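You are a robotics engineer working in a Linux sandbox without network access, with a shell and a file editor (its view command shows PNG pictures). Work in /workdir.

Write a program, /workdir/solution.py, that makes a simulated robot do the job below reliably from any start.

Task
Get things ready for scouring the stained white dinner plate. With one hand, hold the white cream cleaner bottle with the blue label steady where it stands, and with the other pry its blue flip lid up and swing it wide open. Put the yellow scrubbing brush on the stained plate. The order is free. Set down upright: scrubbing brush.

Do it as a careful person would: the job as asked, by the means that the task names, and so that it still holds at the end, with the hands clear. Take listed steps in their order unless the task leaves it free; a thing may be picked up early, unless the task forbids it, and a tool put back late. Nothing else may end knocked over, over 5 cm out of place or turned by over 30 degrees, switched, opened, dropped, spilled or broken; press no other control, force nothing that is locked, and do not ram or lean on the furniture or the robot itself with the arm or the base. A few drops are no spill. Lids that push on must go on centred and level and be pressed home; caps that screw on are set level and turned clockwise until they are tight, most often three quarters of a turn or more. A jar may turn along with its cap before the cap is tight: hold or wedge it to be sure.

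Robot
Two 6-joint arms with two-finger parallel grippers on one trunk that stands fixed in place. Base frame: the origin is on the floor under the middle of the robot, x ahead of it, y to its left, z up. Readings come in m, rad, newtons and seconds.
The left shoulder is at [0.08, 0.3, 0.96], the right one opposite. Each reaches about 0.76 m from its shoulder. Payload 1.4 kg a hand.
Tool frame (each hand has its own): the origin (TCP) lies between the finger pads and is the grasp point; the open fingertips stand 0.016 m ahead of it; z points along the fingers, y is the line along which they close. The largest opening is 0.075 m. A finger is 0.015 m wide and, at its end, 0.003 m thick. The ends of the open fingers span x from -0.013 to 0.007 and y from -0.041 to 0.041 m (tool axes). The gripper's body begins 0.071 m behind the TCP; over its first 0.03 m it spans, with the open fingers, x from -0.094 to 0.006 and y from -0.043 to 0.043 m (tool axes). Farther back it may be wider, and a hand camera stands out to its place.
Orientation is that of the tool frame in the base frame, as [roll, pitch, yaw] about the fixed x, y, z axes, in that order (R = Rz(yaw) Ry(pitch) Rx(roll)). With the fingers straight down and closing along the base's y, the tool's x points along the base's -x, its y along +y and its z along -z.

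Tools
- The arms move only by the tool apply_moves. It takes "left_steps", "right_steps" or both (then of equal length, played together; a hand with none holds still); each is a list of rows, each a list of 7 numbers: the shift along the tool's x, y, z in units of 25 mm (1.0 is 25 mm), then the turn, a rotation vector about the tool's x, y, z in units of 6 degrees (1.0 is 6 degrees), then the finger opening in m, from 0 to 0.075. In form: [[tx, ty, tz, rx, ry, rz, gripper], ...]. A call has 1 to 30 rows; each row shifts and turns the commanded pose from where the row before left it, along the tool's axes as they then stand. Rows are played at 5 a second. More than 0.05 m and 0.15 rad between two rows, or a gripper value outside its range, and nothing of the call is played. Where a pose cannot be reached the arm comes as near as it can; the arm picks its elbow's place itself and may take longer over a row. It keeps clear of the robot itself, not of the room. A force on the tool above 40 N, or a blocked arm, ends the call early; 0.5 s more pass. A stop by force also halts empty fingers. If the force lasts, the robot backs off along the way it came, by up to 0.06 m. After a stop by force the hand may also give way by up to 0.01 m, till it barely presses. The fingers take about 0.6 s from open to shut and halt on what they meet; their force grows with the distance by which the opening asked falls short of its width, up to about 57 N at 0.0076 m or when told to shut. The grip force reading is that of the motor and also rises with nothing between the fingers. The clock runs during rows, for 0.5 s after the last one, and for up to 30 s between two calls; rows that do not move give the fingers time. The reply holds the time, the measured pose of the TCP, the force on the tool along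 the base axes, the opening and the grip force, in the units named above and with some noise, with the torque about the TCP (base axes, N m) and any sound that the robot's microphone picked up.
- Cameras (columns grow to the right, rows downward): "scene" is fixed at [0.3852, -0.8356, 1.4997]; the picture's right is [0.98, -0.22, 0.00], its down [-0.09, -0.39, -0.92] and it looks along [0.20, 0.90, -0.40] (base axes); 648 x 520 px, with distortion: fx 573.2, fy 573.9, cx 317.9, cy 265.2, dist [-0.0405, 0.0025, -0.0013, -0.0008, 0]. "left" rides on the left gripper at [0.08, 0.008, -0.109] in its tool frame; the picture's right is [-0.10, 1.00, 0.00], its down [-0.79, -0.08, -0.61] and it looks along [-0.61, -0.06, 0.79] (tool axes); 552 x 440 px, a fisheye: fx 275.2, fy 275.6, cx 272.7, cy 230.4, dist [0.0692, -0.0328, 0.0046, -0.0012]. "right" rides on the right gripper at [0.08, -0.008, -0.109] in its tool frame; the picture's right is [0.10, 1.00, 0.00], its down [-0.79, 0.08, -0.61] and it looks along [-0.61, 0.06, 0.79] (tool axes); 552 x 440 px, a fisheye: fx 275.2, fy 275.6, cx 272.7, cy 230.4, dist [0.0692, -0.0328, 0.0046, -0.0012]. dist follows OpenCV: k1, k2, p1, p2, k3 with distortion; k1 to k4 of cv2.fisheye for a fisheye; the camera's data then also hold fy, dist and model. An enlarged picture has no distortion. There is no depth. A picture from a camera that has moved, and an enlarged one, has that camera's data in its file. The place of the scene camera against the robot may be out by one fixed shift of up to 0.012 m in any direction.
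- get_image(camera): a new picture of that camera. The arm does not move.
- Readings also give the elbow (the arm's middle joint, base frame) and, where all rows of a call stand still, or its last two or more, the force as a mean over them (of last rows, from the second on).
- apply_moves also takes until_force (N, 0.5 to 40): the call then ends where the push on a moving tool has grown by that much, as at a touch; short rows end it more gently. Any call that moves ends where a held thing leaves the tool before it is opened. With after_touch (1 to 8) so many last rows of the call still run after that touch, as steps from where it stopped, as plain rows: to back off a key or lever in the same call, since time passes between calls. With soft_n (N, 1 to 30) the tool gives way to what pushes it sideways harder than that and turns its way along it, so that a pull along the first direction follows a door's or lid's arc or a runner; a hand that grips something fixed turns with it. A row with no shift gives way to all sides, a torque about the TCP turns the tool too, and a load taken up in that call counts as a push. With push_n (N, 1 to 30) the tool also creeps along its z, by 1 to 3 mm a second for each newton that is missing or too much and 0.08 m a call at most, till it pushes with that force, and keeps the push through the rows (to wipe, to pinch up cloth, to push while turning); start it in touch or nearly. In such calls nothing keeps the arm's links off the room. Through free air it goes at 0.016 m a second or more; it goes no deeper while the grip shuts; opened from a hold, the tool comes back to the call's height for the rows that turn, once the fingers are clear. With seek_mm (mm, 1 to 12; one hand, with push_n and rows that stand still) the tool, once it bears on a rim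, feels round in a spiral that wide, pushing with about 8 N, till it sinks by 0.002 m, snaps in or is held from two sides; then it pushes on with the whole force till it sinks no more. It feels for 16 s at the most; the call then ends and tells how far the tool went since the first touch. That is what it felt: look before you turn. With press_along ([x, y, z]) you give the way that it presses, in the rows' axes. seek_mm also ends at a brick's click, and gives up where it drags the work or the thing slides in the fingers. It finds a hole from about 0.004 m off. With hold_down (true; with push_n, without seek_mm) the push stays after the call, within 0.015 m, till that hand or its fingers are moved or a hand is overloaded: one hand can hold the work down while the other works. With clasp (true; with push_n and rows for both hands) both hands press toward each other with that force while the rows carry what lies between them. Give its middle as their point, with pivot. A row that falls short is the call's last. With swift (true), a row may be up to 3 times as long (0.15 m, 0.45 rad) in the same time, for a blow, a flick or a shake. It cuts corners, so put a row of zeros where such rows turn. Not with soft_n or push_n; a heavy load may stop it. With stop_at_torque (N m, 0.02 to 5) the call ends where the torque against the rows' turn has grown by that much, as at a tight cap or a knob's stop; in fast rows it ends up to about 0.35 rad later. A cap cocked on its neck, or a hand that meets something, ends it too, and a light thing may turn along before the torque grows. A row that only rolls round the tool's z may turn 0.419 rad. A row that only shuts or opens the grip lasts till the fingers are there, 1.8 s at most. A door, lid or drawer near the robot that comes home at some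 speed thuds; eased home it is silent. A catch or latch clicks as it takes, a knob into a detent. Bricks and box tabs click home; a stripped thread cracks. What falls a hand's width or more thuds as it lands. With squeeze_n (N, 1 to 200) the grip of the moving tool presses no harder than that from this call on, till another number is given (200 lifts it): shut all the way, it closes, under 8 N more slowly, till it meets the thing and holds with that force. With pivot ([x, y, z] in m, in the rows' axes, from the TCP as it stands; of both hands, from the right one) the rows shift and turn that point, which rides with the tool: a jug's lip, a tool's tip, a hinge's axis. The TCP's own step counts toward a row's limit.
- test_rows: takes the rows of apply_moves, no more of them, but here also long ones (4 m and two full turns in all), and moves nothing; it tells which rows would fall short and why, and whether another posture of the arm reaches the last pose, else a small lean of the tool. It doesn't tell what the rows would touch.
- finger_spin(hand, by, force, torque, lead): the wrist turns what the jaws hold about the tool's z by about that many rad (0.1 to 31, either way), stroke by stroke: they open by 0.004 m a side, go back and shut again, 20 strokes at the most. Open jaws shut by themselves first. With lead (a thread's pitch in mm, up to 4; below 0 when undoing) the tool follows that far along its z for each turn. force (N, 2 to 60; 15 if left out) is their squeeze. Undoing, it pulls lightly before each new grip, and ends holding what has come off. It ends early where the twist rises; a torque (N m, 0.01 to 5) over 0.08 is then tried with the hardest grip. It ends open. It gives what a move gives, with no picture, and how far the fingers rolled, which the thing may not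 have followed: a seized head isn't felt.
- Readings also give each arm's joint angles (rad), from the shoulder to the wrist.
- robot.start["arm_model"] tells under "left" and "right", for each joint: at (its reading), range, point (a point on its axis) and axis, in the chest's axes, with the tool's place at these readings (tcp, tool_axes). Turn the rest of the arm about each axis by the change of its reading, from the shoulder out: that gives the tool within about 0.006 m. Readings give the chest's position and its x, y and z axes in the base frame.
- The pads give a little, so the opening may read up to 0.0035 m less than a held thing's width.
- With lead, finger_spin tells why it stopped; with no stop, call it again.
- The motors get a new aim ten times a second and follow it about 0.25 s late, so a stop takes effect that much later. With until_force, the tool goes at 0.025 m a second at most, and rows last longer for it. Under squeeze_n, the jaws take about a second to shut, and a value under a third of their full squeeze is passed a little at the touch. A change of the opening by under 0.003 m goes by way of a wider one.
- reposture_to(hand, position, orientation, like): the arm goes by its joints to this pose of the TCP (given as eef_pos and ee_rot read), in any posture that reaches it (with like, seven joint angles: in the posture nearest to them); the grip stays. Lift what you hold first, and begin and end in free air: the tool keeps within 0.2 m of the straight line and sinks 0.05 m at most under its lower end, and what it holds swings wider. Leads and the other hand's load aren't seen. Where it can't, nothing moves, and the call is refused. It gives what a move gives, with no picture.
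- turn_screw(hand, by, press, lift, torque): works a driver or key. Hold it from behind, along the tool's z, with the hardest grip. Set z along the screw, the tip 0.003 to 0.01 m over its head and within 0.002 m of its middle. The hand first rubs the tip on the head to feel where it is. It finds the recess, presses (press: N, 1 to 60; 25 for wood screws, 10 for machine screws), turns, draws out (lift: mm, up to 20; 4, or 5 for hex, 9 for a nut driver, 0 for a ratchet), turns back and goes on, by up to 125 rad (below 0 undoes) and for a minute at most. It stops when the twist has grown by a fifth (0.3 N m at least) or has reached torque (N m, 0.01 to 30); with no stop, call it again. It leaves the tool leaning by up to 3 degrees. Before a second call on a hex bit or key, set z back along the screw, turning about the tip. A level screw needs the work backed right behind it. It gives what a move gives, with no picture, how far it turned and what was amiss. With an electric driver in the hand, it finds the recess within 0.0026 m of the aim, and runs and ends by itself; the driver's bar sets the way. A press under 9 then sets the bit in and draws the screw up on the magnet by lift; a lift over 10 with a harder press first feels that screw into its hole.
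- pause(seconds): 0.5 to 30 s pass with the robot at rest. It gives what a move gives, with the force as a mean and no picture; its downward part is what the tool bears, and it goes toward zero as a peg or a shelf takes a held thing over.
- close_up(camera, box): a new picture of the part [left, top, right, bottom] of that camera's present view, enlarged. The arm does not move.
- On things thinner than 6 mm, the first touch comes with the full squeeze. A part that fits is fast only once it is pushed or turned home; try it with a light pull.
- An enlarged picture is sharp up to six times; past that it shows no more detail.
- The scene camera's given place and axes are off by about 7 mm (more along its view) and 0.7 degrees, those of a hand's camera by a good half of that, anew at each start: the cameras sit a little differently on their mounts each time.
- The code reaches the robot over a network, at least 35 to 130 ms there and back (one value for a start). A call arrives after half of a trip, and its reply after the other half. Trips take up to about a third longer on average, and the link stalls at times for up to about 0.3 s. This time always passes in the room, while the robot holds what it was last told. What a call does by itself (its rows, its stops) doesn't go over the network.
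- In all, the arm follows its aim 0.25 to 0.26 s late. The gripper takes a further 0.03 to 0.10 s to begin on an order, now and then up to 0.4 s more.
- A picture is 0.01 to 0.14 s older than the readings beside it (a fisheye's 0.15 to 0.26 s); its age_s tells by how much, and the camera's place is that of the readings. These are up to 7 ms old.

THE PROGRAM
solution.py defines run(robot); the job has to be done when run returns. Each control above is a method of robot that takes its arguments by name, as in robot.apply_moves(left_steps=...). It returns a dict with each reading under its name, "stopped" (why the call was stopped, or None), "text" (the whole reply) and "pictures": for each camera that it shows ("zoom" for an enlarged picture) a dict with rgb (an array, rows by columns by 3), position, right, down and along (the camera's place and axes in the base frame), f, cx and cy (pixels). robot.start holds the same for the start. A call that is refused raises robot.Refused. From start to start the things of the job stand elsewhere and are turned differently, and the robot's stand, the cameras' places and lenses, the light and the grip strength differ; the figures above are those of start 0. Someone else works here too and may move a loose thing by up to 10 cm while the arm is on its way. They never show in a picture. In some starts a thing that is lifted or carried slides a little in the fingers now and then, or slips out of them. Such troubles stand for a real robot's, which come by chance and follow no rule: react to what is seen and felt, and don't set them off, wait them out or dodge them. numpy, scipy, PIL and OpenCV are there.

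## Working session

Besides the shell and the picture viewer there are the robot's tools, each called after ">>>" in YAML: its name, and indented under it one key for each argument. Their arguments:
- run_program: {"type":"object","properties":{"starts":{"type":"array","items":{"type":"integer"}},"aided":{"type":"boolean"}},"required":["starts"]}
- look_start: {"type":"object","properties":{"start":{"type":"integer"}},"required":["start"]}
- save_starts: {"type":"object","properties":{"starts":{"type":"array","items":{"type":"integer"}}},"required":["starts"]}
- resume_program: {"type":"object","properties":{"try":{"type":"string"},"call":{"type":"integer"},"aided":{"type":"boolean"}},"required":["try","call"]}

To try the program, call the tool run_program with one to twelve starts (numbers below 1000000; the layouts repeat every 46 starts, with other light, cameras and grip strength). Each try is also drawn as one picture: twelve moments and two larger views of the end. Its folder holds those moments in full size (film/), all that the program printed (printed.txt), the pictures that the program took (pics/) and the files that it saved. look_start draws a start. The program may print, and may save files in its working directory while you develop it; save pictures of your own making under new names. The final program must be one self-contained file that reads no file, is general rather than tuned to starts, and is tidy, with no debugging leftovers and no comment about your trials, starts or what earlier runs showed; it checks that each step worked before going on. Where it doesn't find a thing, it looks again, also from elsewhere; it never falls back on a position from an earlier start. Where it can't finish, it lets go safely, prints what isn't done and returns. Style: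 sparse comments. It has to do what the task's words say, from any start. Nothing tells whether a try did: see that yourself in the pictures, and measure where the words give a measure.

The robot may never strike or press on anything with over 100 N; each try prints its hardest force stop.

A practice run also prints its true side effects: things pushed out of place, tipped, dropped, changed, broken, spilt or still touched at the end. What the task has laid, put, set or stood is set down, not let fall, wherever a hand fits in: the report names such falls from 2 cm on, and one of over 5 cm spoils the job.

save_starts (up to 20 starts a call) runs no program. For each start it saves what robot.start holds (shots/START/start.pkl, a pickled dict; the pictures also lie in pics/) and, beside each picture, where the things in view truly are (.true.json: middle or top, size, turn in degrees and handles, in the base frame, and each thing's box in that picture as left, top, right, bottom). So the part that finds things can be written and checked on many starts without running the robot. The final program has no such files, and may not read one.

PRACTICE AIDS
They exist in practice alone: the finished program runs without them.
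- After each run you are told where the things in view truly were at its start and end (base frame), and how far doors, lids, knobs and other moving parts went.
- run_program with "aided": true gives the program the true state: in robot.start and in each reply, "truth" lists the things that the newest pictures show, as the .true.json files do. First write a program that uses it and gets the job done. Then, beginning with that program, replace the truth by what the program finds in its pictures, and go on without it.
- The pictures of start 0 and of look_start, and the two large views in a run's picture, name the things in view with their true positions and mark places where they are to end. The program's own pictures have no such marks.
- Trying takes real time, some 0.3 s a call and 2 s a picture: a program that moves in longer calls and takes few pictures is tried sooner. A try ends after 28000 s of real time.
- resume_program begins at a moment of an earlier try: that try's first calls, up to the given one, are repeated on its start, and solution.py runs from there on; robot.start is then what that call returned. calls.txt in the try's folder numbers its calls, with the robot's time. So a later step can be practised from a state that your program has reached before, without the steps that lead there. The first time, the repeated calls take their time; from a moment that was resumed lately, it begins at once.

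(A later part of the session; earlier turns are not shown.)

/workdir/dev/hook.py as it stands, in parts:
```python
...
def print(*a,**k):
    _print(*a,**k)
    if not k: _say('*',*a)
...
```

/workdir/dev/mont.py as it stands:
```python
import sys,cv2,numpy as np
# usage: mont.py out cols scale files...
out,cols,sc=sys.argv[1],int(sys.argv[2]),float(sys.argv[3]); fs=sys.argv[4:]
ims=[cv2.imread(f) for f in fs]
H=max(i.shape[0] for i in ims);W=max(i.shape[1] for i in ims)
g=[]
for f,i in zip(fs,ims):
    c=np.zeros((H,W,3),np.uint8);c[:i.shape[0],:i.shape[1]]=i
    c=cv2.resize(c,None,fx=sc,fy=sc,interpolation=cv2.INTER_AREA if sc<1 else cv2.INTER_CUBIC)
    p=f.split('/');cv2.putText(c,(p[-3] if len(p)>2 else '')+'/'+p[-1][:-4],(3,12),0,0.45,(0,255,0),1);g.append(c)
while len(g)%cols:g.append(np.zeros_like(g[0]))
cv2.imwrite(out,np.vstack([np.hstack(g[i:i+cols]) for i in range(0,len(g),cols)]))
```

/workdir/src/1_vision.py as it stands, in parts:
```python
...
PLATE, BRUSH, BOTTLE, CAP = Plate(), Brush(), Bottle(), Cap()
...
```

```bash
cd /workdir; cat src/3_robot.py
```

```text
# ---------------------------------------------------------------- the robot

class Trouble(Exception):
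    """A step did not work."""


class Camera:
    def __init__(self, robot, name):
        self.robot, self.name, self.lens, self.error = robot, name, None, np.zeros(3)

    def view(self, pose, points=None, margin=0.0):
        """The whole picture, or an enlarged one round the points. The pose is that of what carries the camera."""
        error = pose[:3, :3] @ self.error
        if points is None or self.lens is None:
            view = View(self.robot.get_image(camera=self.name)["pictures"][self.name], error)
            self.lens = view.moved(inv(pose))
            if points is None:
                return view
        box = self.lens.moved(pose).box(points, margin)
        return View(self.robot.close_up(camera=self.name, box=box)["pictures"]["zoom"], error)


class Arm:
    def __init__(self, robot, side):
        self.robot, self.side, self.name = robot, side, "left" if side > 0 else "right"
        self.camera = Camera(robot, self.name)
        self.rest = shift([0.27, 0.3 * side, 1.15]) @ tool(-25 * side, 48)
        self.aside = shift([0.22, 0.52 * side, 1.28]) @ tool(60 * side, -15)
        self.read(robot.start)
        self.aim, self.jaw, self.wide, self.exit = self.pose, OPEN, OPEN, None

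    def read(self, reply):
        self.pose = shift(reply[self.name + "_eef_pos"])
        self.pose[:3, :3] = Rotation.from_euler("xyz", reply[self.name + "_ee_rot"]).as_matrix()
        self.opening = reply[self.name + "_opening"]

    def view(self, points=None, margin=0.0):
        return self.camera.view(self.pose, points, margin)

    def solid(self):
        return limbs(self.side, posture(self.side, self.pose)[0], self.opening)

    def play(self, rows, **options):
        for k in range(0, len(rows), 30):
            reply = self.robot.apply_moves(**{self.name + "_steps": rows[k:k + 30]}, **options)
            self.read(reply)
            if reply["stopped"]:
                self.aim = self.pose
                raise Trouble(f"the {self.name} hand was stopped: {reply['stopped']}")
            if any("out of reach" in key for key in reply):
                self.aim = self.pose
                return

    def move(self, *poses, step=0.012, turn=4.0):
        rows = []
        for goal in (reachable(self.side, T) for T in poses):
            offset, rotation = difference(self.aim, goal)
            n = int(max(norm(offset) / step, norm(rotation) / turn)) + 1
            rows += [[*(offset / n @ spin(rotation, k / n)[:3, :3] / 0.025), *(rotation / n / 6), self.jaw] for k in range(n)]
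            self.aim = goal
        self.play(np.array(rows).tolist())

    def jaws(self, opening, squeeze=200):
        self.jaw, self.wide = opening, opening or self.wide
        self.play([[0, 0, 0, 0, 0, 0, opening]] * 3, squeeze_n=squeeze)

    def settle(self, goal):
        """Goes there and shakes off the joints' friction."""
        for _ in range(3):
            goal = reachable(self.side, goal)
            q = posture(self.side, goal)[0]
            sway = np.outer([1, -0.9, 0.75, -0.6, 0.45, -0.3, 0.15, 0, 0], [0.8, 0.8, -1.1, 1.4, -1.8, 2.2])
            self.move(goal)
            self.move(*links(self.side, q + sway)[2], step=0.04, turn=8)
            self.aim = self.pose
            offset, rotation = difference(self.pose, goal)
            if norm(offset) < 0.002 and norm(rotation) < 1.5:
                return

    def route(self, goal, obstacles):
        return route(self.side, self.aim, reachable(self.side, goal), self.opening, obstacles)

    def travel(self, *poses):
        """Moves fast and comes to rest, since a picture is older than its readings."""
        self.move(*poses, poses[-1], poses[-1], step=0.035, turn=8)

    def carry(self, *poses):
        """Goes from pose to pose, making up for how far the arm sags."""
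        for pose in poses:
            self.move(shift(0.9 * (self.aim - self.pose)[2, 3] * Z) @ pose, step=0.02)

    def lower(self):
        """Goes down till what the hand holds bears on something."""
        for _ in range(14):
            before = self.pose[2, 3]
            self.move(shift(-0.01 * Z) @ self.aim, step=0.005)
            if before - self.pose[2, 3] < 0.005 and self.pose[2, 3] - self.aim[2, 3] > 0.012:
                break
        self.move(shift((self.pose[2, 3] - self.aim[2, 3] - 0.003) * Z) @ self.aim)

    def prepare(self):
        """Rises clear of the counter and checks its camera against its own fingertips."""
        x, y, z = self.pose[:3, 3]
        self.travel(shift([min(x, 0.27), y, max(z, 0.93)]) @ tool(0, 80), shift([0.26, y, max(z, 1.05)]) @ tool(0, 65),
                    self.rest, shift([0.27, 0.38 * self.side, 1.25]) @ tool(15 * self.side, 10))
        for pose in (self.aside, self.aside @ spin(Y, -20), self.aside @ spin(X, 25 * self.side)):
            self.travel(pose)
            error = mount_error(self.view(apply(self.pose, FINGERTIPS), 0.028).moved(inv(self.pose)))
            if error is not None:
                self.camera.error = error
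                break
        self.travel(self.rest)


class Job:
    def __init__(self, robot):
        self.arms = {side: Arm(robot, side) for side in (1, -1)}
        self.scene = Camera(robot, "scene")
        self.known, self.holder = {}, None
        self.set_down, self.lid_touched, self.home, self.failed_pries = False, False, None, 0

    def obstacles(self, side=None, but=None):
        things = [thing.solid(x) for thing, x in self.known.items() if thing is not but]
        return np.vstack(things + ([self.arms[-side].solid()] if side else []))

    # ------------------------------------------------------------ looking

    def lookouts(self):
        """The fixed camera, the hands' cameras, then all again with the arms elsewhere."""
        yield self.scene, np.eye(4)
        for arm in self.arms.values():
            yield arm.camera, arm.pose
        for arm in self.arms.values():
            arm.exit = 0.0, 0.0
            arm.travel(arm.aside)
            yield self.scene, np.eye(4)
            for heading in (0, -50):
                arm.travel(arm.rest, shift(arm.rest[:3, 3]) @ tool(heading * arm.side, 58))
                yield arm.camera, arm.pose
            self.withdraw(arm)

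    def find(self, thing):
        best, last = (0.0, None), [self.known[thing]] if thing in self.known else []
        for camera, pose in self.lookouts():
            lean = 1 if camera is self.scene and thing is not BRUSH else 4
            spread = [0.1, 0.1, 0.012 if camera is self.scene else 0.03, lean, lean, 10, 0.2]
            for x in last + candidates(camera.view(pose), thing):
                x = np.r_[x[:6], (last or [x])[0][6:]]
                view = camera.view(pose, thing.corners(x), 0.06)
                found = locate(view, thing, turned(x, thing.yaws), 0.04, spread)
                best = max(best, found, key=lambda item: item[0])
                if best[0] > 0.62:
                    break
            if best[0] > 0.45:
                break
        for arm in self.arms.values():
            self.withdraw(arm)
        if best[0] <= 0.45:
            raise Trouble(f"the {thing.name} is not to be seen")
        x = best[1]
        if thing is PLATE and camera is self.scene:
            camera.error[2] += COUNTER - x[2]
        if thing is BOTTLE and self.lid_touched:
            x[6] = locate_lid(camera.view(pose, x[:3] + 0.01 * Z, 0.07), x, [x[6], *LID_ANGLES])[1][6]
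        leaning = thing is BRUSH and norm(x[3:5]) > 6
        self.known[thing] = x if leaning else np.r_[standing(thing, x, x[5])[:6], x[6:]]

    def drift(self, thing):
        """How far the fixed camera sees a thing moved since it was found."""
        x = self.known[thing]
        arms = np.vstack([arm.solid() for arm in self.arms.values()])
        view = self.scene.view(np.eye(4), thing.corners(x), 0.11).hide(arms, x[:3])
        quality, now = locate(view, thing, turned(x, x[5] + np.array([0, -20, 20])), 0.11, [0.1, 0.1, 0.004, 1, 1, 10, 0.2])
        moved = (now - x)[:3] * [1, 1, 0]
        return moved * (quality > 0.5 and norm(moved) > 0.02)

    def expect(self, thing):
        if self.drift(thing).any():
            if thing is BOTTLE:
                self.home = None
            raise Trouble(f"the {thing.name} has been moved")

    def hand_view(self, arm, x, points, margin):
        view = arm.view(points, margin)
        return view if self.holder is None else view.hide(carried(frame(x), self.holder) + [0, 0, 0, 0.004], x[:3])

    def sight(self, arm, thing, x, radius):
        """The thing's parameters as this hand sees them."""
        view = self.hand_view(arm, x, thing.corners(x), radius + 0.01)
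        spread = [radius / 2] * 3 + ([4, 4, 5, 0.2] if radius > 0.03 else [1.5, 1.5, 2, 0.2])
        guesses = [x] + [np.r_[x[:3] + d, x[3:]] for d in product((-radius / 4, radius / 4), repeat=3)]
        quality, seen = locate(view, thing, guesses, radius, spread)
        if quality < 0.3:
            raise Trouble(f"the {arm.name} hand does not see the {thing.name} where it was")
        return seen

    def sight_lid(self, arm, x, angles):
        view = self.hand_view(arm, x, CAP.corners(x), 0.022)
        quality, seen = locate_lid(view, x, angles)
        if quality < 0.7 and self.lid_touched:
            quality, seen = locate_lid(view, x, [*angles, *LID_ANGLES])
        if quality < 0.4:
            raise Trouble(f"the {arm.name} hand does not see the lid")
        self.known[BOTTLE][6] = seen[6]
        return seen

    # ------------------------------------------------------------ coming and going

    def approach(self, arm, thing, grip, loose=True):
        """Brings the open fingers to a grip, by sight; gives the thing's parameters as this hand sees them."""
        x, arm.exit = self.known[thing], (0.0, 0.0)
        path = arm.route(backed(frame(x) @ grip, STANDOFF, 0.02), self.obstacles(arm.side))
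        for leg in (path[:13], path[13:]):
            arm.travel(*leg)
            if loose:
                self.expect(thing)
        x = self.sight(arm, thing, x, 0.05)
        for distance in (0.07, 0.035, 0):
            arm.exit = STANDOFF - distance, 0.02
            arm.settle(backed(frame(x) @ grip, distance))
            if distance:
                x = self.sight(arm, thing, x, 0.015)
        return x

    def withdraw(self, arm):
        if arm.exit is not None:
            distance, rise = arm.exit
            arm.jaws(arm.wide)
            arm.move(backed(arm.aim, distance / 2), backed(arm.aim, distance, rise))
            arm.exit = 0.0, 0.0
            arm.travel(*arm.route(arm.rest, self.obstacles(arm.side)))
            arm.exit = None

    # ------------------------------------------------------------ the brush

    def brush_placed(self):
        brush = self.known[BRUSH]
        return norm(brush[:2] - self.known[PLATE][:2]) < 0.06 and norm(brush[3:5]) < 15

    def place_brush(self):
        brush, plate = self.known[BRUSH], self.known[PLATE]
        plan = plan_brush(brush, plate, {side: self.obstacles(side, BRUSH) for side in self.arms})
        if plan[0] > 40:
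            raise Trouble("the brush or the plate is out of reach")
        _, side, grip, goal = plan
        arm, self.set_down = self.arms[side], False
        arm.jaws(0.06)
        seen = self.approach(arm, BRUSH, grip)
        arm.exit = 0.02, 0.07
        arm.jaws(0)
        if not 0.018 < arm.opening < 0.034:
            raise Trouble("the fingers missed the brush's handle")
        try:
            start = shift(LIFT * Z) @ arm.aim
            end = goal @ inv(frame(brush)) @ start
            end[:3, 3] = (goal @ grip)[:3, 3] + (seen[2] - brush[2] + COUNTER + LIFT - goal[2, 3]) * Z
            arm.carry(start, *(between(start, end, share) for share in np.linspace(0, 1, 8)))
            arm.settle(end)
            drift = self.drift(PLATE) if norm(goal[:2, 3] - plate[:2]) < 0.06 else np.zeros(3)
            x = parameters(arm.pose @ inv(grip))
            view = self.scene.view(np.eye(4), BRUSH.corners(x), 0.06)
            quality, found = locate(view, BRUSH, [x], 0.05, [0.02, 0.02, 0.02, 5, 5, 6])
            miss = goal[:3, 3] + drift - (found if quality > 0.5 else x)[:3]
            arm.settle(shift(miss * [1, 1, 0]) @ arm.aim)
        finally:
            if arm.opening > 0.012:
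                arm.lower()
            x = parameters(arm.pose @ inv(grip))
            self.known[BRUSH] = standing(BRUSH, x, x[5])
        self.set_down = True

    # ------------------------------------------------------------ the bottle

    def lid_open(self):
        return self.known[BOTTLE][6] > 120

    def grasp_bottle(self, arm, grip):
        arm.jaws(OPEN)
        seen = self.sight(arm, BOTTLE, self.approach(arm, BOTTLE, grip), 0.01)
        arm.settle(frame(seen) @ grip)
        if self.home is None:
            self.home = self.known[BOTTLE].copy()
        arm.jaws(0, 40)
        if not 0.03 < arm.opening < 0.072:
            raise Trouble("the fingers missed the bottle")
        return seen

    def slide_bottle(self, goal):
        bottle, obstacles = self.known[BOTTLE], self.obstacles(but=BOTTLE)
        side = min(self.arms, key=lambda side: norm(bottle[:3] - trunk(side)))
        cost = grip_costs(side, bottle, obstacles) + grip_costs(side, goal, obstacles)
        if cost.min() > 40:
            raise Trouble("the bottle is out of reach")
        arm = self.arms[side]
        seen = self.grasp_bottle(arm, GRIPS[cost.argmin()])
        end = frame(seen + goal - bottle) @ inv(frame(seen)) @ arm.pose
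        for _ in range(4):
            arm.move(shift((arm.aim - arm.pose)[:3, 3] * [0.9, 0.9, 0]) @ end, step=0.005, turn=2)
        arm.move(shift((arm.pose - end)[:3, 3] * [1, 1, 0]) @ end)
        self.known[BOTTLE] = np.r_[goal[:6], bottle[6]]

    def open_lid(self):
        bottle, obstacles = self.known[BOTTLE], self.obstacles(but=BOTTLE)
        _, side, grip = plan_hold(bottle, obstacles)
        if side is None:
            goal = nearest_reachable(bottle, obstacles)
            if goal is None:
                raise Trouble("the bottle is out of reach of one hand")
            return self.slide_bottle(goal)
        holder, opener = self.arms[side], self.arms[-side]
        seen = self.grasp_bottle(holder, grip)
        holder.move(shift(-0.015 * Z) @ holder.aim)
        self.holder = carried(inv(frame(seen)), holder.solid())
        try:
            self.swing_lid(opener)
        finally:
            self.holder = None
            self.withdraw(opener)
            holder.move(shift(0.015 * Z) @ holder.aim)

    def swing_lid(self, arm):
        """Pinches the lid by its sides and turns it about its hinge, stroke by stroke, as far as the wrist allows."""
        def stroke(x):
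            _, heading, tilt, turn = plan_stroke(arm.side, x, self.obstacles(but=BOTTLE), carried(frame(x), self.holder))
            return heading, tilt, turn

        arm.jaws(0.06)
        x = self.approach(arm, BOTTLE, pinches(self.known[BOTTLE][6], *stroke(self.known[BOTTLE])[:2]), loose=False)
        x, idle = self.sight_lid(arm, x, LID_ANGLES if self.lid_touched else [0]), 0
        while x[6] < 138 and idle < 4:
            heading, tilt, turn = stroke(x)
            height = PRY_HEIGHTS[self.failed_pries % len(PRY_HEIGHTS)]
            for _ in range(4):
                pinch = frame(x) @ pinches(x[6], heading, tilt, height)
                offset, rotation = difference(arm.pose, pinch)
                if norm(offset) < (0.0015 if x[6] < 15 else 0.003) and norm(rotation) < 4:
                    break
                arm.settle(pinch)
                x = self.sight_lid(arm, x, [x[6]])
            before, self.lid_touched = x[6], True
            arm.jaws(0, 200 if before < 15 else 12)
            turn = min(turn, 146 - before) if arm.opening > 0.028 else 0
            arm.move(*(frame(x) @ CAP.swing(np.linspace(0, turn, 13)[1:]) @ inv(frame(x)) @ arm.aim))
            arm.jaws(0.06)
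            x[6] = before + 0.95 * turn
            x = self.sight_lid(arm, x, before + np.linspace(0, turn + 8, 7) if turn else LID_ANGLES)
            idle += x[6] < before + 5
            self.failed_pries += x[6] < 6

    # ------------------------------------------------------------ the whole

    def survey(self):
        for thing in (PLATE, BOTTLE, BRUSH):
            self.find(thing)

    def bottle_home(self):
        moved = np.zeros(7) if self.home is None else self.known[BOTTLE] - self.home
        return norm(moved[:2]) < 0.028 and abs(wrap(moved[5])) < 18

    def attempt(self, step):
        """Runs a step and brings both hands back; tells whether it met no trouble."""
        fine = True
        for action in [step] + [lambda arm=arm: self.withdraw(arm) for arm in self.arms.values()] * 2:
            try:
                action()
            except (Trouble, self.scene.robot.Refused) as trouble:
                print(trouble)
                fine = False
        return fine

    def work(self):
        goals = ((lambda: self.brush_placed() and self.set_down, self.place_brush, 7),
                 (self.lid_open, self.open_lid, 5),
                 (self.bottle_home, lambda: self.slide_bottle(self.home), 2))
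        tries = [0] * len(goals)
        while self.attempt(self.survey) or self.attempt(self.survey):
            due = [k for k, (done, _, limit) in enumerate(goals) if tries[k] < limit and not done()]
            if not due:
                return True
            tries[due[0]] += 1
            self.attempt(goals[due[0]][1])
        return False


def run(robot):
    job = Job(robot)
    for arm in job.arms.values():
        job.attempt(arm.prepare)
    if not job.work():
        print("Not done: the things could not all be found, so the job is unfinished or unchecked.")
        return
    if not job.brush_placed():
        print("Not done: the brush does not stand on the plate.")
    if not job.lid_open():
        print("Not done: the bottle's lid is not wide open.")
    if not job.bottle_home():
        print("Not done: the bottle is not back in its place.")
```

```bash
cd /workdir; cat dev/build.sh; cat dev/hook.py 2>/dev/null; ls dev; ls runs | tail -20; ls runs/036_start39 | head -50; cat runs/036_start39/calls.txt | sed -n 25,70p | cut -c1-200
```

```text
cd /workdir; cat src/[0-9]*.py > solution.py
if [ "$1" != final ]; then cat dev/hook.py >> solution.py; echo "_VERBOSE=${1:-0}" >> solution.py; [ -n "$2" ] && cat $2 >> solution.py; fi; python -c "import ast;ast.parse(open('solution.py').read())"


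import pickle as _pk, time as _tm
_S=dict(truth={},n=0,calls=0,log=open('dbg.txt','w'))
def _say(*a): print(*a,file=_S['log'],flush=True)
def _tx(thing):
    T=_S['truth']
    if thing.name in('bottle','lid'):
        t=T.get('cream cleaner');l=T.get('cream cleaner flip lid',{})
        return None if t is None else np.array([*t['centre'][:2],t['centre'][2]+0.1025,t['tilt'],0,t['yaw'],l.get('now',0)])
    t=T.get('scrubbing brush' if thing.name=='brush' else 'dinner plate')
    return None if t is None else np.array([*t['centre'][:2],t['foot_top_z'][0],t['tilt'],0,t['yaw']])
def _f(x): return '-' if x is None else '[%.0f %.0f %.0f|%.1f %.1f %.1f'%(*x[:3]*1000,*x[3:6])+('|%.0f]'%x[6] if len(x)>6 else ']')
_locate=locate
def locate(view,thing,guesses,radius,spread):
    q,x=_locate(view,thing,guesses,radius,spread)
    if thing is not CAP: _log(view,thing,guesses,radius,spread,q,x)
    return q,x
_ll=locate_lid
def locate_lid(view,x0,angles):
    q,x=_ll(view,x0,angles);_log(view,CAP,[x0],list(angles),None,q,x);return q,x
def _log(view,thing,guesses,radius,spread,q,x):
    _S['n']+=1
    im=view.rgb.astype(np.uint8).copy();im[...,1]=np.where(view.clear<.5,np.minimum(im[...,1],215)+40,im[...,1]);S=Silhouette(view,thing,x);i,j,sh,n=S.outline(thing.grain);P=thing.placed(x,S.vertices)
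    for u in view.project(P[i]*(1-sh)+P[j]*sh): cv2.circle(im,(int(u[0]*16),int(u[1]*16)),20,(255,0,0),-1,cv2.LINE_AA,4)
    cv2.imwrite('fit%02d.jpg'%_S['n'],im[...,::-1])
    v=copy.copy(view);v.rgb=v.rgb.round().astype(np.uint8);v.clear=v.clear.astype(np.uint8)
    _pk.dump((v.__dict__,type(thing).__name__,guesses,radius,spread,q,x,_tx(thing)),open('fit%02d.pkl'%_S['n'],'wb'))
    _say('fit%02d c%d'%(_S['n'],_S['calls']),type(thing).__name__,'q%.2f'%q,_f(x),'true',_f(_tx(thing)),'S' if norm(view.pos-_S['scene'])<0.05 else 'H',radius if thing is not CAP else '')
class _Spy:
    def __init__(s,r): s._r=r;s.start=r.start;_S['scene']=np.array(r.start['pictures']['scene']['position']);s.Refused=r.Refused
    def __getattr__(s,k):
        def f(**a):
            r=getattr(s._r,k)(**a);_S['calls']+=1
            for t in r.get('truth',[]): _S['truth'][t['name']]=t
            if r.get('stopped') or any('reach' in n for n in r) or 'sound' in r['text'].lower(): _say('c%d'%_S['calls'],k,r['stopped'],[l[:150] for l in r['text'].split('\n') if 'reach' in l or 'sound' in l.lower()])
            return r
        return f
def _wrap(cls,name,fn):
    old=getattr(cls,name)
    def new(s,*a,**k):
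        c=_S['calls'];out=old(s,*a,**k);fn(s,c,a,out);return out
    setattr(cls,name,new)
def _err(s,T): o,r=difference(T,s.pose);return f'{(o*1000).round(1)} {r.round(1)}'
_wrap(Arm,'settle',lambda s,c,a,o:_say('  settle',s.name,(_S['calls']-c)//2,_err(s,a[0])) if _S['calls']-c>2 or _VERBOSE else 0)
_wrap(Arm,'jaws',lambda s,c,a,o:_say('  c%d jaws'%_S['calls'],s.name,a,s.opening,_err(s,s.aim)) if a[0]==0 or _VERBOSE else 0)
_wrap(Arm,'lower',lambda s,c,a,o:_say('  lower',_S['calls']-c,_err(s,s.aim),s.opening))
_wrap(Arm,'prepare',lambda s,c,a,o:_say('  mount',s.name,(s.camera.error*1000).round(1)))
def _carry(s,*poses):
    z=[]
    for p in poses: _oc(s,p);z.append(round((s.pose-p)[2,3]*1000))
    _say('  carry',z)
_oc=Arm.carry;Arm.carry=_carry
_Q=[]
def _ql(s,c,a,o): _Q.append((len(a),posture(s.side,s.aim)[0],posture(s.side,s.pose)[0],s.jaw));_pk.dump(_Q,open('q.pkl','wb'))
_wrap(Arm,'move',_ql)
def _ht(G): return 'h%.0f t%.0f r%.0f'%(azimuth(G[:3,2]),np.degrees(np.arcsin(-G[2,2])),np.degrees(np.arcsin(G[2,1])))
_pb,_ph=plan_brush,plan_hold
def plan_brush(*a):
    p=_pb(*a);_say('plan brush %.1f'%p[0],*((p[1],_ht(p[2]),_f(parameters(p[3]))) if len(p)>1 else ()));return p
def plan_hold(*a):
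    p=_ph(*a);_say('plan hold %.1f'%p[0],*((p[1],_ht(p[2]),'z%.0f'%(p[2][2,3]*1000)) if p[1] else ()));return p
_print=print
def print(*a,**k):
    _print(*a,**k)
    if not k: _say('*',*a)
_run=run
def run(robot):
    _run(_Spy(robot))
a.png
a.txt
b.txt
base.py
botfit.py
brushfit.py
build.sh
capdim.py
data.py
ed.py
exp.py
fits.sh
hook.py
kin.py
last.sh
lay.py
lidlog.py
m.png
mont.py
reach.py
refit.py
sheet0.png
sheet1.png
sheet2.png
sheet3.png
sheet4.png
sheet5.png
sheet6.png
sheet7.png
showlog.py
sum.py
summ.py
t1.py
t10.py
t11.py
t12.py
t13.py
t14.py
t15.py
t16.py
t17.py
t18.py
t19.py
t2.py
t20.py
t21.py
t22.py
t23.py
t3.py
t4.py
t5.py
t6.py
t7.py
t8.py
t9.py
util.py
v2.py
vis.py
034_start23
034_start24
034_start9
035_start11
035_start17
035_start20
035_start26
035_start28
035_start3
035_start37
035_start41
036_start30
036_start31
036_start34
036_start35
036_start36
036_start39
036_start43
036_start44
036_start45
calls.txt
dbg.txt
film
film.png
fit01.jpg
fit01.pkl
fit02.jpg
fit02.pkl
fit03.jpg
fit03.pkl
fit04.jpg
fit04.pkl
fit05.jpg
fit05.pkl
fit06.jpg
fit06.pkl
fit07.jpg
fit07.pkl
fit08.jpg
fit08.pkl
fit09.jpg
fit09.pkl
fit10.jpg
fit10.pkl
fit100.jpg
fit100.pkl
fit11.jpg
fit11.pkl
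fit12.jpg
fit12.pkl
fit13.jpg
fit13.pkl
fit14.jpg
fit14.pkl
fit15.jpg
fit15.pkl
fit16.jpg
fit16.pkl
fit17.jpg
fit17.pkl
fit18.jpg
fit18.pkl
fit19.jpg
fit19.pkl
fit20.jpg
fit20.pkl
fit21.jpg
fit21.pkl
fit22.jpg
fit22.pkl
25 37.6 s apply_moves
26 40.0 s apply_moves
27 40.9 s apply_moves
28 43.3 s apply_moves
29 43.4 s close_up
30 44.8 s apply_moves
31 47.2 s apply_moves
32 47.4 s close_up
33 48.9 s apply_moves
34 51.4 s apply_moves
35 52.2 s apply_moves
36 54.6 s apply_moves
37 55.4 s apply_moves
38 57.8 s apply_moves
39 59.4 s apply_moves
40 60.6 s apply_moves
41 61.5 s apply_moves
42 62.7 s apply_moves
43 63.9 s apply_moves
44 65.2 s apply_moves
45 66.0 s apply_moves
46 67.6 s apply_moves
47 69.8 s apply_moves
48 75.0 s apply_moves
49 75.1 s get_image
50 75.5 s close_up
51 75.6 s get_image
52 76.3 s close_up
53 76.7 s get_image
54 77.1 s close_up
55 77.4 s close_up
56 77.8 s get_image
57 78.3 s close_up
58 78.6 s close_up
59 80.9 s apply_moves
60 84.8 s apply_moves
61 84.9 s close_up
62 87.4 s apply_moves
63 87.5 s close_up
64 87.8 s close_up
65 89.9 s apply_moves
66 92.3 s apply_moves
67 93.1 s apply_moves
68 95.5 s apply_moves
69 96.4 s apply_moves
70 98.8 s apply_moves
```

```bash
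cd /workdir; head -40 runs/036_start39/dbg.txt | cut -c1-170; python dev/mont.py dev/m.png 3 0.8 runs/036_start39/fit1[0-5].jpg
```

```text
  mount left [-2.1  0.5  8.9]
  mount right [-5.2 -0.7  1.6]
fit01 c12 Plate q0.97 [776 -191 900|-0.6 0.3 0.2] true [770 -187 900|0.0 0.0 -90.0] S 0.04
fit02 c14 Bottle q0.74 [440 157 1100|0.3 0.1 60.2|0] true [433 152 1106|0.0 0.0 60.0|-0] S 0.04
fit03 c16 Brush q0.93 [552 -149 901|-0.8 0.2 255.0] true [548 -142 900|0.0 0.0 -105.0] S 0.04
plan brush 2.7 -1 h180 t20 r0 [766 -193 911|0.0 0.0 -171.3]
fit04 c19 Brush q0.96 [552 -148 900|-0.7 -0.1 255.1] true [548 -142 900|0.0 0.0 -105.0] S 0.11
fit05 c21 Brush q0.53 [553 -145 899|0.1 0.1 255.3] true [548 -142 900|0.0 0.0 -105.0] S 0.11
fit06 c22 Brush q0.92 [553 -135 905|0.6 -1.5 255.2] true [548 -142 900|0.0 0.0 -105.0] H 0.05
  settle right 3 [-1.6 -0.6  0.6] [ 0.1 -0.1 -0.4]
fit07 c29 Brush q0.85 [552 -136 904|0.1 -1.3 255.0] true [548 -142 900|0.0 0.0 -105.0] H 0.015
fit08 c32 Brush q0.74 [552 -135 904|0.1 -0.9 255.2] true [548 -142 900|0.0 0.0 -105.0] H 0.015
  settle right 3 [3.  1.6 0.6] [-0.4  0.3  0.6]
  c39 jaws right (0,) 0.0255 [-1.8 -2.3  0.3] [ 0.4 -0.3 -0.7]
c45 apply_moves stopped in row 1 (right hand): the held thing left the tool; the commanded pose is now the measured one []
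* the right hand was stopped: stopped in row 1 (right hand): the held thing left the tool; the commanded pose is now the measured one
fit09 c50 Plate q0.97 [776 -191 900|-0.6 0.3 -0.3] true [770 -187 900|0.0 0.0 -90.0] S 0.04
fit10 c52 Bottle q0.74 [440 156 1101|0.3 0.1 60.3|0] true [433 152 1106|0.0 0.0 60.0|-0] S 0.04
fit11 c54 Brush q0.13 [600 -137 893|1.3 -1.0 348.1] true [531 -137 879|106.0 0.0 -124.0] S 0.04
fit12 c55 Brush q0.44 [522 -144 899|-1.0 8.7 241.8] true [531 -137 879|106.0 0.0 -124.0] S 0.04
fit13 c57 Brush q0.55 [550 -125 903|4.2 7.3 249.6] true [531 -137 879|106.0 0.0 -124.0] H 0.04
fit14 c58 Brush q0.56 [522 -132 912|4.2 7.6 247.3] true [531 -137 879|106.0 0.0 -124.0] H 0.04
plan brush 2.0 -1 h180 t20 r0 [766 -192 911|0.0 0.0 -171.3]
fit15 c61 Brush q0.38 [505 -194 913|4.7 7.3 230.2] true [531 -137 879|106.0 0.0 -124.0] S 0.11
fit16 c63 Brush q0.40 [512 -143 912|4.2 7.4 262.6] true [531 -137 879|106.0 0.0 -124.0] S 0.11
fit17 c64 Brush q0.56 [512 -108 884|2.8 21.3 247.1] true [531 -137 879|106.0 0.0 -124.0] H 0.05
  settle right 3 [-0.2 -2.3  1. ] [ 0.1 -0.2  0. ]
fit18 c71 Brush q0.54 [518 -90 888|7.4 21.3 249.0] true [531 -136 879|106.0 0.0 -125.0] H 0.015
  settle right 2 [-1.2 -0.4 -0. ] [-0.1 -0.1 -0.2]
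fit19 c76 Brush q0.52 [495 -75 895|8.1 20.8 249.8] true [522 -123 879|106.0 0.0 -128.0] H 0.015
  settle right 2 [ 0.6 -1.  -0.6] [ 0.1 -0.   0.2]
  c81 jaws right (0,) 0.0 [-6.7  3.6 -1.2] [-0.8 -0.7 -0.9]
* the fingers missed the brush's handle
fit20 c86 Plate q0.97 [776 -191 900|-0.6 0.3 -0.3] true [770 -187 900|0.0 0.0 -90.0] S 0.04
fit21 c88 Bottle q0.74 [440 157 1100|0.3 0.1 60.2|0] true [433 152 1106|0.0 0.0 60.0|-0] S 0.04
fit22 c90 Brush q0.29 [484 -128 919|0.3 1.8 30.0] true [453 -86 879|106.0 0.0 -108.0] S 0.04
fit23 c91 Brush q0.45 [448 -87 894|-2.8 0.9 255.9] true [453 -86 879|106.0 0.0 -108.0] S 0.04
fit24 c92 Brush q0.39 [450 -73 909|4.1 -2.7 76.6] true [453 -86 879|106.0 0.0 -108.0] S 0.04
fit25 c94 Brush q0.56 [432 -54 916|3.6 21.6 81.4] true [453 -86 879|106.0 0.0 -108.0] H 0.04
fit26 c95 Brush q0.69 [470 -92 907|0.1 -8.9 266.0] true [453 -86 879|106.0 0.0 -108.0] H 0.04
```

View /workdir/dev/m.png

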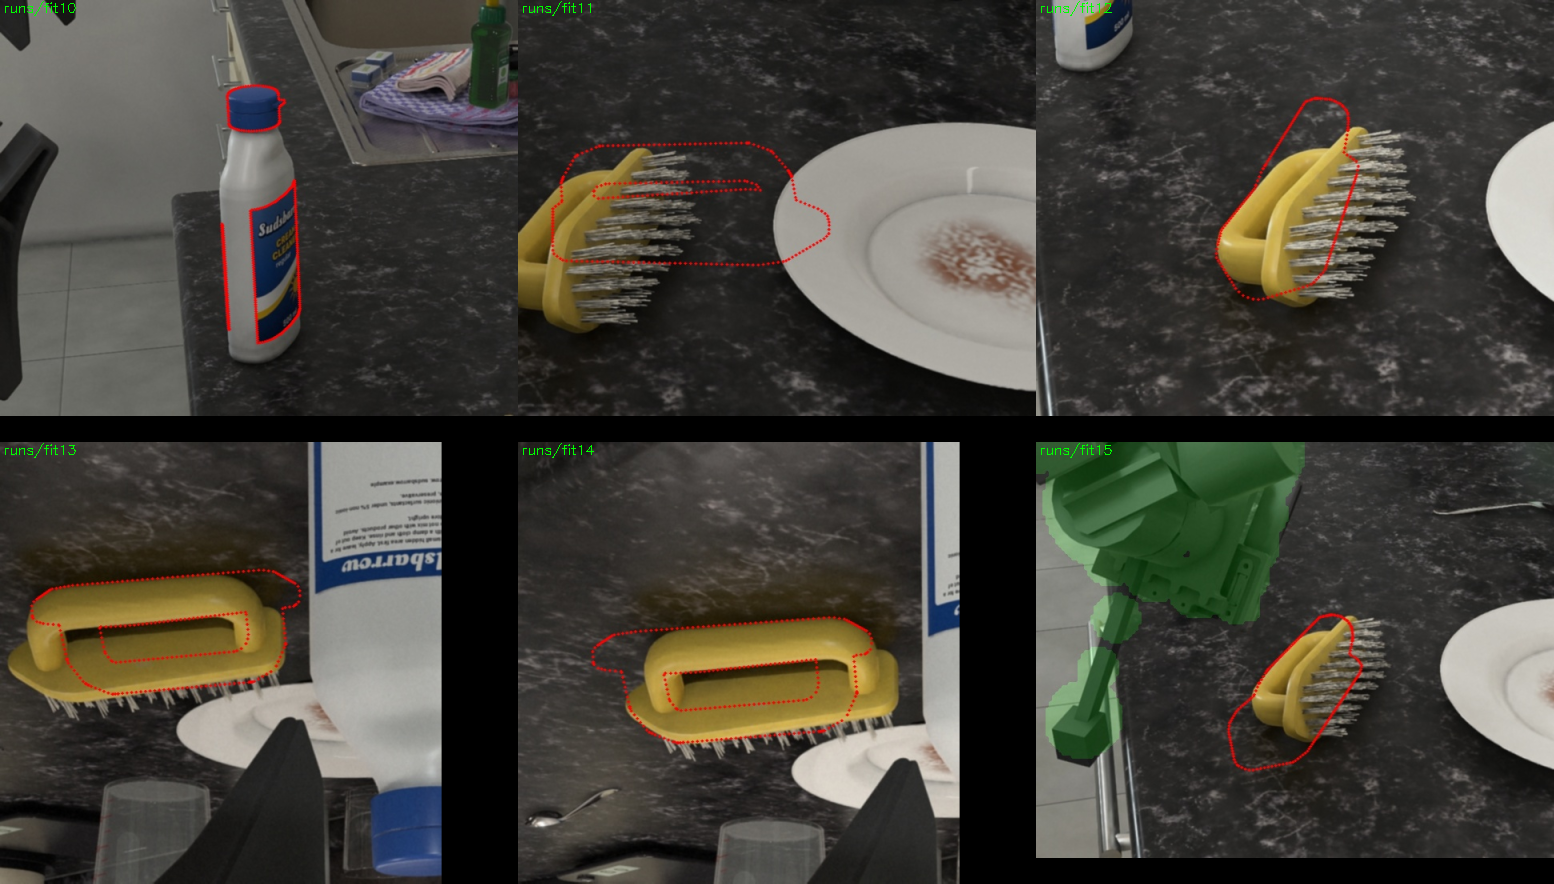

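```bash
cd /workdir; cat dev/ed.py dev/util.py dev/lay.py dev/refit.py dev/t6.py dev/sum.py; cp -r src src_v2
```

```text
V,P,R='/workdir/src/1_vision.py','/workdir/src/2_plan.py','/workdir/src/3_robot.py'
def sub(path, old, new):
    s=open(path).read(); assert s.count(old)==1,(path,old,s.count(old)); open(path,'w').write(s.replace(old,new))
import sys,json,glob,cv2,numpy as np,pickle
sys.path.insert(0,'/workdir/dev')
def load(f):
    d=json.load(open(f[:-4]+'.json'));d['rgb']=cv2.imread(f)[...,::-1].copy();return d
src=''.join(open(f).read() for f in sorted(glob.glob('/workdir/src/[0-9]*.py')))
exec(compile(src,'main','exec'),globals())
def overlay(v,thing,x,col=(255,0,0),im=None):
    im=v.rgb.astype(np.uint8).copy() if im is None else im;S=Silhouette(v,thing,x);i,j,sh,n=S.outline(thing.grain);P=thing.placed(x,S.vertices)
    for u in v.project(P[i]*(1-sh)+P[j]*sh): cv2.circle(im,(int(u[0]*16),int(u[1]*16)),16,col,-1,cv2.LINE_AA,4)
    return im
def sheet(ims,cols,size=None,names=None,out='/workdir/dev/m.png'):
    size=size or ims[0].shape[1::-1];g=[cv2.resize(i,size,interpolation=cv2.INTER_AREA) for i in ims]
    for k,n in enumerate(names or []): cv2.putText(g[k],str(n),(3,13),0,0.45,(0,255,0),1)
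    while len(g)%cols: g.append(0*g[0])
    cv2.imwrite(out,np.vstack([np.hstack(g[i:i+cols]) for i in range(0,len(g),cols)])[...,::-1])
def truex(T,thing):
    if thing.name in('bottle','lid'):
        t=T['cream cleaner'];l=T.get('cream cleaner flip lid',{});return np.array([*t['centre'][:2],1.105,0,0,t['yaw'],l.get('now',0)])
    t=T['scrubbing brush' if thing.name=='brush' else 'dinner plate'];return np.array([*t['centre'][:2],t['foot_top_z'][0],0,0,t['yaw'] if thing.name=='brush' else 0])
def diff(x,t):
    return '(%4.0f %4.0f %4.0f | %4.1f %4.1f %5.1f'%(*(x-t)[:3]*1000,*(x-t)[3:5],wrap(x[5]-t[5]))+(' lid %.0f/%.0f)'%(x[6],t[6]) if len(x)>6 else ')')
import json,numpy as np
LAY={}
for s in range(46):
    T={}
    for c in('scene','left','right'):
        for t in json.load(open(f'/workdir/shots/{s}/pics/000_{c}.true.json'))['things']: T.setdefault(t['name'],t)
    LAY[s]=T
def wrap(a): return (a+180)%360-180
if __name__=='__main__':
  for s,T in LAY.items():
    b=T['cream cleaner'];c=np.array(b['centre']);psi=wrap(b['yaw']-90)
    o=f'{s:2d} B({c[0]:.2f},{c[1]:5.2f}) psi{psi:5.0f}'
    for n,g in(('L',1),('R',-1)):
        d=c[:2]-[0.06,0.3*g];a=np.degrees(np.arctan2(d[1],d[0]));o+=f' {n} d{np.hypot(*d):.2f} r{a:4.0f} al{wrap(a-psi-180):5.0f}'
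    r=T['scrubbing brush'];p=T['dinner plate']
    o+=f" br({r['centre'][0]:.2f},{r['centre'][1]:5.2f}) {r['yaw']:4.0f} pl({p['centre'][0]:.2f},{p['centre'][1]:5.2f}) dR{np.hypot(p['centre'][0]-.06,p['centre'][1]+.3):.2f}"
    print(o)
from util import *
def getfit(d,n):
    dd,name,guesses,radius,spread,q,x,t=pickle.load(open(f'{d}/fit{n:02d}.pkl','rb'))
    v=View.__new__(View);v.__dict__.update(dd);v.rgb=v.rgb.astype(np.float32);v.clear=np.float32(dd.get('clear',np.ones(v.rgb.shape[:2])))
    return v,dict(Cap=CAP,Bottle=BOTTLE,Brush=BRUSH,Plate=PLATE)[name],guesses,radius,spread,q,x,t
def f(x): return '-' if x is None else '[%.1f %.1f %.1f|%.1f %.1f %.1f'%(*x[:3]*1000,*x[3:6])+('|%.0f]'%x[6] if len(x)>6 else ']')
if __name__=='__main__':
    d=sys.argv[1] if '/' in sys.argv[1] else sorted(glob.glob('runs/*_start'+sys.argv[1]))[-1];ims=[]
    for n in map(int,sys.argv[2:]):
        v,th,g,r,sp,q0,x0,t=getfit(d,n);q,x=locate(v,th,g,r,sp);print(n,th.name,'%.2f'%q0,f(x0),'-> %.2f'%q,f(x),f(t));ims.append(overlay(v,th,x))
    sheet(ims,4,(400,320),sys.argv[2:])
from util import *
from lay import LAY
import time;np.set_printoptions(suppress=True)
def ht(G): return round(azimuth(G[:3,2])),round(np.degrees(np.arcsin(-G[2,2])))
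for s,T in LAY.items():
    if any(a.isdigit() for a in sys.argv[1:]) and str(s) not in sys.argv: continue
    t0=time.time();b,r,p=(truex(T,k) for k in(BOTTLE,BRUSH,PLATE));o=f'{s:2d}'
    P=(0,) if 'h' in sys.argv else plan_brush(r,p,{g:np.vstack([BOTTLE.solid(b),PLATE.solid(p),limbs(-g,posture(-g,shift([.27,-.3*g,1.15])@tool(25*g,48))[0],OPEN)]) for g in(1,-1)})
    o+=f' br {P[0]:.1f}'
    if len(P)>1: o+=f' {"RL"[P[1]>0]} t{ht(P[2])[1]} roll{np.degrees(np.arcsin(P[2][2,1])):.0f} off{abs(P[2][0,3]+.0096)*1000:.0f} sh{np.linalg.norm(P[3][:2,3]-p[:2])*1000:.0f}'
    if len(P)>1 and P[3][2,3]<0.905: o+=f' via {parameters(P[3])[[0,1,5]].round(2)} from {r[[0,1,5]].round(2)}'
    if 'b' in sys.argv: print(o,f'{time.time()-t0:.1f}s') if P[0]>4 else 0;continue
    obs=np.vstack([PLATE.solid(p),BRUSH.solid(np.r_[p[:2],0.91,0,0,0])])
    H=plan_hold(b,obs);o=o+f'| hold {H[0]:.1f}'
    if H[1]:
        side=H[1];h,t=ht(H[2]);o+=f' {"RL"[side>0]} d{wrap(2*h)/2:.0f} t{t} z{H[2][2,3]*1000:.0f} |'
        hol=limbs(side,posture(side,frame(b)@H[2])[0],0.046)
        for a in(0,60,112):
            b[6]=a;c,h,t,d=plan_stroke(-side,b,obs,hol);g=min(gap(limbs(-side,posture(-side,frame(b)@CAP.swing(u)@pinches(a,h,t))[0],w),hol) for u,w in((0,.06),(d,.06)));o+=f' {c:.1f} g{g*1000:.0f} {"BF"[int(h>0)]}{abs(h)-90:.0f} t{t:.0f} +{d};'
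    print(o,f'{time.time()-t0:.1f}s')
import sys,glob,re,os
runs=sorted(glob.glob('/workdir/runs/*'));k=sys.argv[1] if len(sys.argv)>1 else runs[-1].split('/')[-1][:3]
for d in sorted(glob.glob(f'/workdir/runs/{k}_*'),key=lambda d:int(d.split('start')[1])):
    s=int(d.split('start')[1]);o=[f'{s}({s%46})'];low=[]
    if len(sys.argv)>2 and str(s) not in sys.argv[2:]: continue
    for l in open(d+'/dbg.txt') if os.path.exists(d+'/dbg.txt') else []:
        l=l.strip()
        if l.startswith('plan'): o.append('|'+re.sub(r' \[.*','',l[5:]))
        elif l.startswith('fit'):
            q=float(re.search(r'q([\d.]+)',l)[1]);n=l.split()[2]
            if q<0.45 and not l.endswith('S 0.11') and not l.endswith('S 0.04'): o.append(f'{l[3:5]}{n[:2]}q{q}')
            if n=='Cap':
                a=re.findall(r'\|(-?\d+)\]',l);t=re.search(r'true \[.*?\|([\d.]+)',l)
                e=('S' if ' S' in l else '')+f'{abs(int(a[0]))}'+(f'/{abs(int(a[1]))}' if len(a)>1 else '')+(f'^{t[1]}' if t and float(t[1])>2 else '')
                if o[-1]!=e: o.append(e)
        elif 'jaws' in l:
            w=float(re.search(r'\) ([\d.]+) ',l)[1]);o.append(f'J{w*1000:.0f}')
        elif re.match(r'c\d+ ',l): o.append('!'+re.sub(r"apply_moves|None|hand out of reach, approached as far as the arm can|the commanded pose is now the measured one|\(1 is at the shoulder\)",'',l)[:110].replace('stopped in','').replace('the held thing left the tool','SLIP'))
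        elif l.startswith('*') and 'was stopped' not in l: o.append(l[:60])
    print(' '.join(o))
```

```bash
cd /workdir/dev; python lay.py | cut -c1-24,64-200 | head -46 | awk '{print}' | paste - - | cut -c1-200; cat > t24.py <<'E'
from util import *
from scipy.spatial import ConvexHull
P=np.vstack(BRUSH.parts);h=ConvexHull(P)
for e,s in zip(h.equations,h.simplices):
    if e[1]>0.8 and e[2]>0.1 and np.ptp(P[s][:,2])>0.02: print(e.round(4),np.degrees(np.arccos(-e[2])).round(1),np.degrees(np.arcsin(e[0])).round(1),(P[s]*1000).round().tolist())
E
python t24.py
```

```text
 0 B(0.46, 0.20) psi -17l   44 br(0.48,-0.12)   72 pl(0.72,-0.10) dR0.69	 1 B(0.50, 0.10) psi  -6l  -74 br(0.56,-0.09)   33 pl(0.82,-0.23) dR0.76
 2 B(0.59, 0.16) psi  -1l -120 br(0.55,-0.14)  -46 pl(0.82,-0.18) dR0.77	 3 B(0.50, 0.05) psi  -6l  -74 br(0.43,-0.13)  -58 pl(0.72,-0.08) dR0.70
 4 B(0.60, 0.10) psi  -7l  -72 br(0.51,-0.07)   43 pl(0.77,-0.27) dR0.71	 5 B(0.52, 0.21) psi   -l -128 br(0.51,-0.08) -138 pl(0.82,-0.19) dR0.77
 6 B(0.56, 0.15) psi   7l  143 br(0.47, 0.02) -153 pl(0.72,-0.09) dR0.69	 7 B(0.62, 0.14) psi -13l   -9 br(0.56,-0.06)  -62 pl(0.81,-0.11) dR0.77
 8 B(0.56, 0.15) psi -14l    7 br(0.39,-0.14)  -96 pl(0.67,-0.16) dR0.62	 9 B(0.52, 0.17) psi -16l   31 br(0.40,-0.15)   75 pl(0.69,-0.25) dR0.63
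10 B(0.60, 0.14) psi  -7l  -62 br(0.63,-0.17)   87 pl(0.82,-0.18) dR0.77	11 B(0.43, 0.22) psi   2l -147 br(0.47, 0.05) -178 pl(0.74,-0.01) dR0.74
12 B(0.61, 0.20) psi   -l -132 br(0.51,-0.13) -144 pl(0.82,-0.20) dR0.77	13 B(0.50, 0.20) psi -16l   35 br(0.53, 0.04)  -24 pl(0.77,-0.01) dR0.77
14 B(0.59, 0.20) psi  12l   98 br(0.51,-0.11)   85 pl(0.79,-0.17) dR0.74	15 B(0.53, 0.03) psi    l -145 br(0.51,-0.22)  141 pl(0.75,-0.20) dR0.70
16 B(0.47, 0.07) psi   4l  175 br(0.56,-0.13)  -66 pl(0.77,-0.12) dR0.73	17 B(0.46, 0.11) psi -12l  -13 br(0.54,-0.14)  -45 pl(0.77,-0.23) dR0.71
18 B(0.39, 0.28) psi    l -128 br(0.43, 0.16) -180 pl(0.75,-0.03) dR0.74	19 B(0.41, 0.12) psi  -7l  -52 br(0.53,-0.02) -173 pl(0.77,-0.16) dR0.72
20 B(0.60, 0.04) psi   2l -168 br(0.47,-0.02)  101 pl(0.82,-0.19) dR0.77	21 B(0.56, 0.11) psi   6l  158 br(0.55,-0.15) -144 pl(0.82,-0.12) dR0.78
22 B(0.49, 0.20) psi  -4l  -90 br(0.51,-0.08) -122 pl(0.82,-0.18) dR0.77	23 B(0.53, 0.28) psi  15l   73 br(0.50, 0.03)  -25 pl(0.77,-0.09) dR0.74
24 B(0.52, 0.17) psi  -1l -120 br(0.58,-0.04)   41 pl(0.82,-0.16) dR0.77	25 B(0.62, 0.21) psi   -l -132 br(0.62,-0.10)   89 pl(0.82,-0.16) dR0.77
26 B(0.58, 0.14) psi  -4l  -99 br(0.55,-0.14)  103 pl(0.82,-0.18) dR0.77	27 B(0.63, 0.27) psi -15l   17 br(0.57,-0.04)  -93 pl(0.80,-0.08) dR0.77
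28 B(0.53, 0.10) psi  16l   53 br(0.58,-0.11)   13 pl(0.82,-0.15) dR0.77	29 B(0.52, 0.08) psi -11l  -29 br(0.38,-0.19)  170 pl(0.66,-0.29) dR0.60
30 B(0.50, 0.10) psi  -9l  -45 br(0.50,-0.09)   -3 pl(0.74,-0.13) dR0.70	31 B(0.54, 0.25) psi  -5l  -80 br(0.52,-0.01)   85 pl(0.75,-0.15) dR0.71
32 B(0.49, 0.04) psi   3l -177 br(0.48,-0.28)  121 pl(0.76,-0.28) dR0.70	33 B(0.53, 0.28) psi -11l  -14 br(0.51,-0.15)  130 pl(0.75,-0.09) dR0.72
34 B(0.59, 0.04) psi -12l  -28 br(0.58,-0.19)  -98 pl(0.77,-0.17) dR0.72	35 B(0.62,-0.01) psi -10l  -52 br(0.49,-0.23)  -72 pl(0.77,-0.29) dR0.71
36 B(0.59, 0.17) psi  -2l -116 br(0.45,-0.00)   24 pl(0.77,-0.01) dR0.77	37 B(0.49,-0.07) psi  -6l  -84 br(0.59,-0.30)   88 pl(0.79,-0.27) dR0.73
38 B(0.63, 0.22) psi  -9l  -48 br(0.48, 0.08) -124 pl(0.75, 0.02) dR0.76	39 B(0.43, 0.15) psi  -3l -100 br(0.55,-0.14) -105 pl(0.77,-0.19) dR0.72
40 B(0.53, 0.29) psi -14l   14 br(0.53, 0.10) -137 pl(0.72,-0.17) dR0.67	41 B(0.60, 0.12) psi  -4l  -97 br(0.61,-0.19)   96 pl(0.81,-0.15) dR0.76
42 B(0.64,-0.12) psi -13l  -26 br(0.47,-0.34)   32 pl(0.62,-0.61) dR0.64	43 B(0.59, 0.18) psi  -7l  -62 br(0.50,-0.23)   55 pl(0.78,-0.22) dR0.73
44 B(0.51, 0.14) psi  16l   63 br(0.55,-0.19) -100 pl(0.80,-0.33) dR0.74	45 B(0.55, 0.06) psi   5l  159 br(0.56,-0.25)  151 pl(0.81,-0.17) dR0.76
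[ 0.1695  0.9037  0.3931 -0.048 ] 113.1 9.8 [[33.0, 12.0, 79.0], [54.0, 29.0, 33.0], [38.0, 32.0, 33.0]]
[ 0.1753  0.9018  0.395  -0.0483] 113.3 10.1 [[33.0, 12.0, 79.0], [54.0, 29.0, 33.0], [45.0, 12.0, 74.0]]
[-0.071   0.9655  0.2504 -0.0362] 104.5 -4.1 [[-77.0, 23.0, 33.0], [-52.0, 14.0, 74.0], [38.0, 32.0, 33.0]]
[-0.1223  0.9526  0.2787 -0.0407] 106.2 -7.0 [[-62.0, 14.0, 70.0], [-77.0, 23.0, 33.0], [-52.0, 14.0, 74.0]]
[-0.2101  0.9276  0.3089 -0.0479] 108.0 -12.1 [[-62.0, 14.0, 70.0], [-77.0, 23.0, 33.0], [-65.0, 12.0, 74.0]]
[-0.0062  0.9268  0.3754 -0.0416] 112.0 -0.4 [[-53.0, 12.0, 79.0], [-52.0, 14.0, 74.0], [38.0, 32.0, 33.0]]
[-0.      0.9226  0.3858 -0.042 ] 112.7 -0.0 [[-53.0, 12.0, 79.0], [33.0, 12.0, 79.0], [38.0, 32.0, 33.0]]
```

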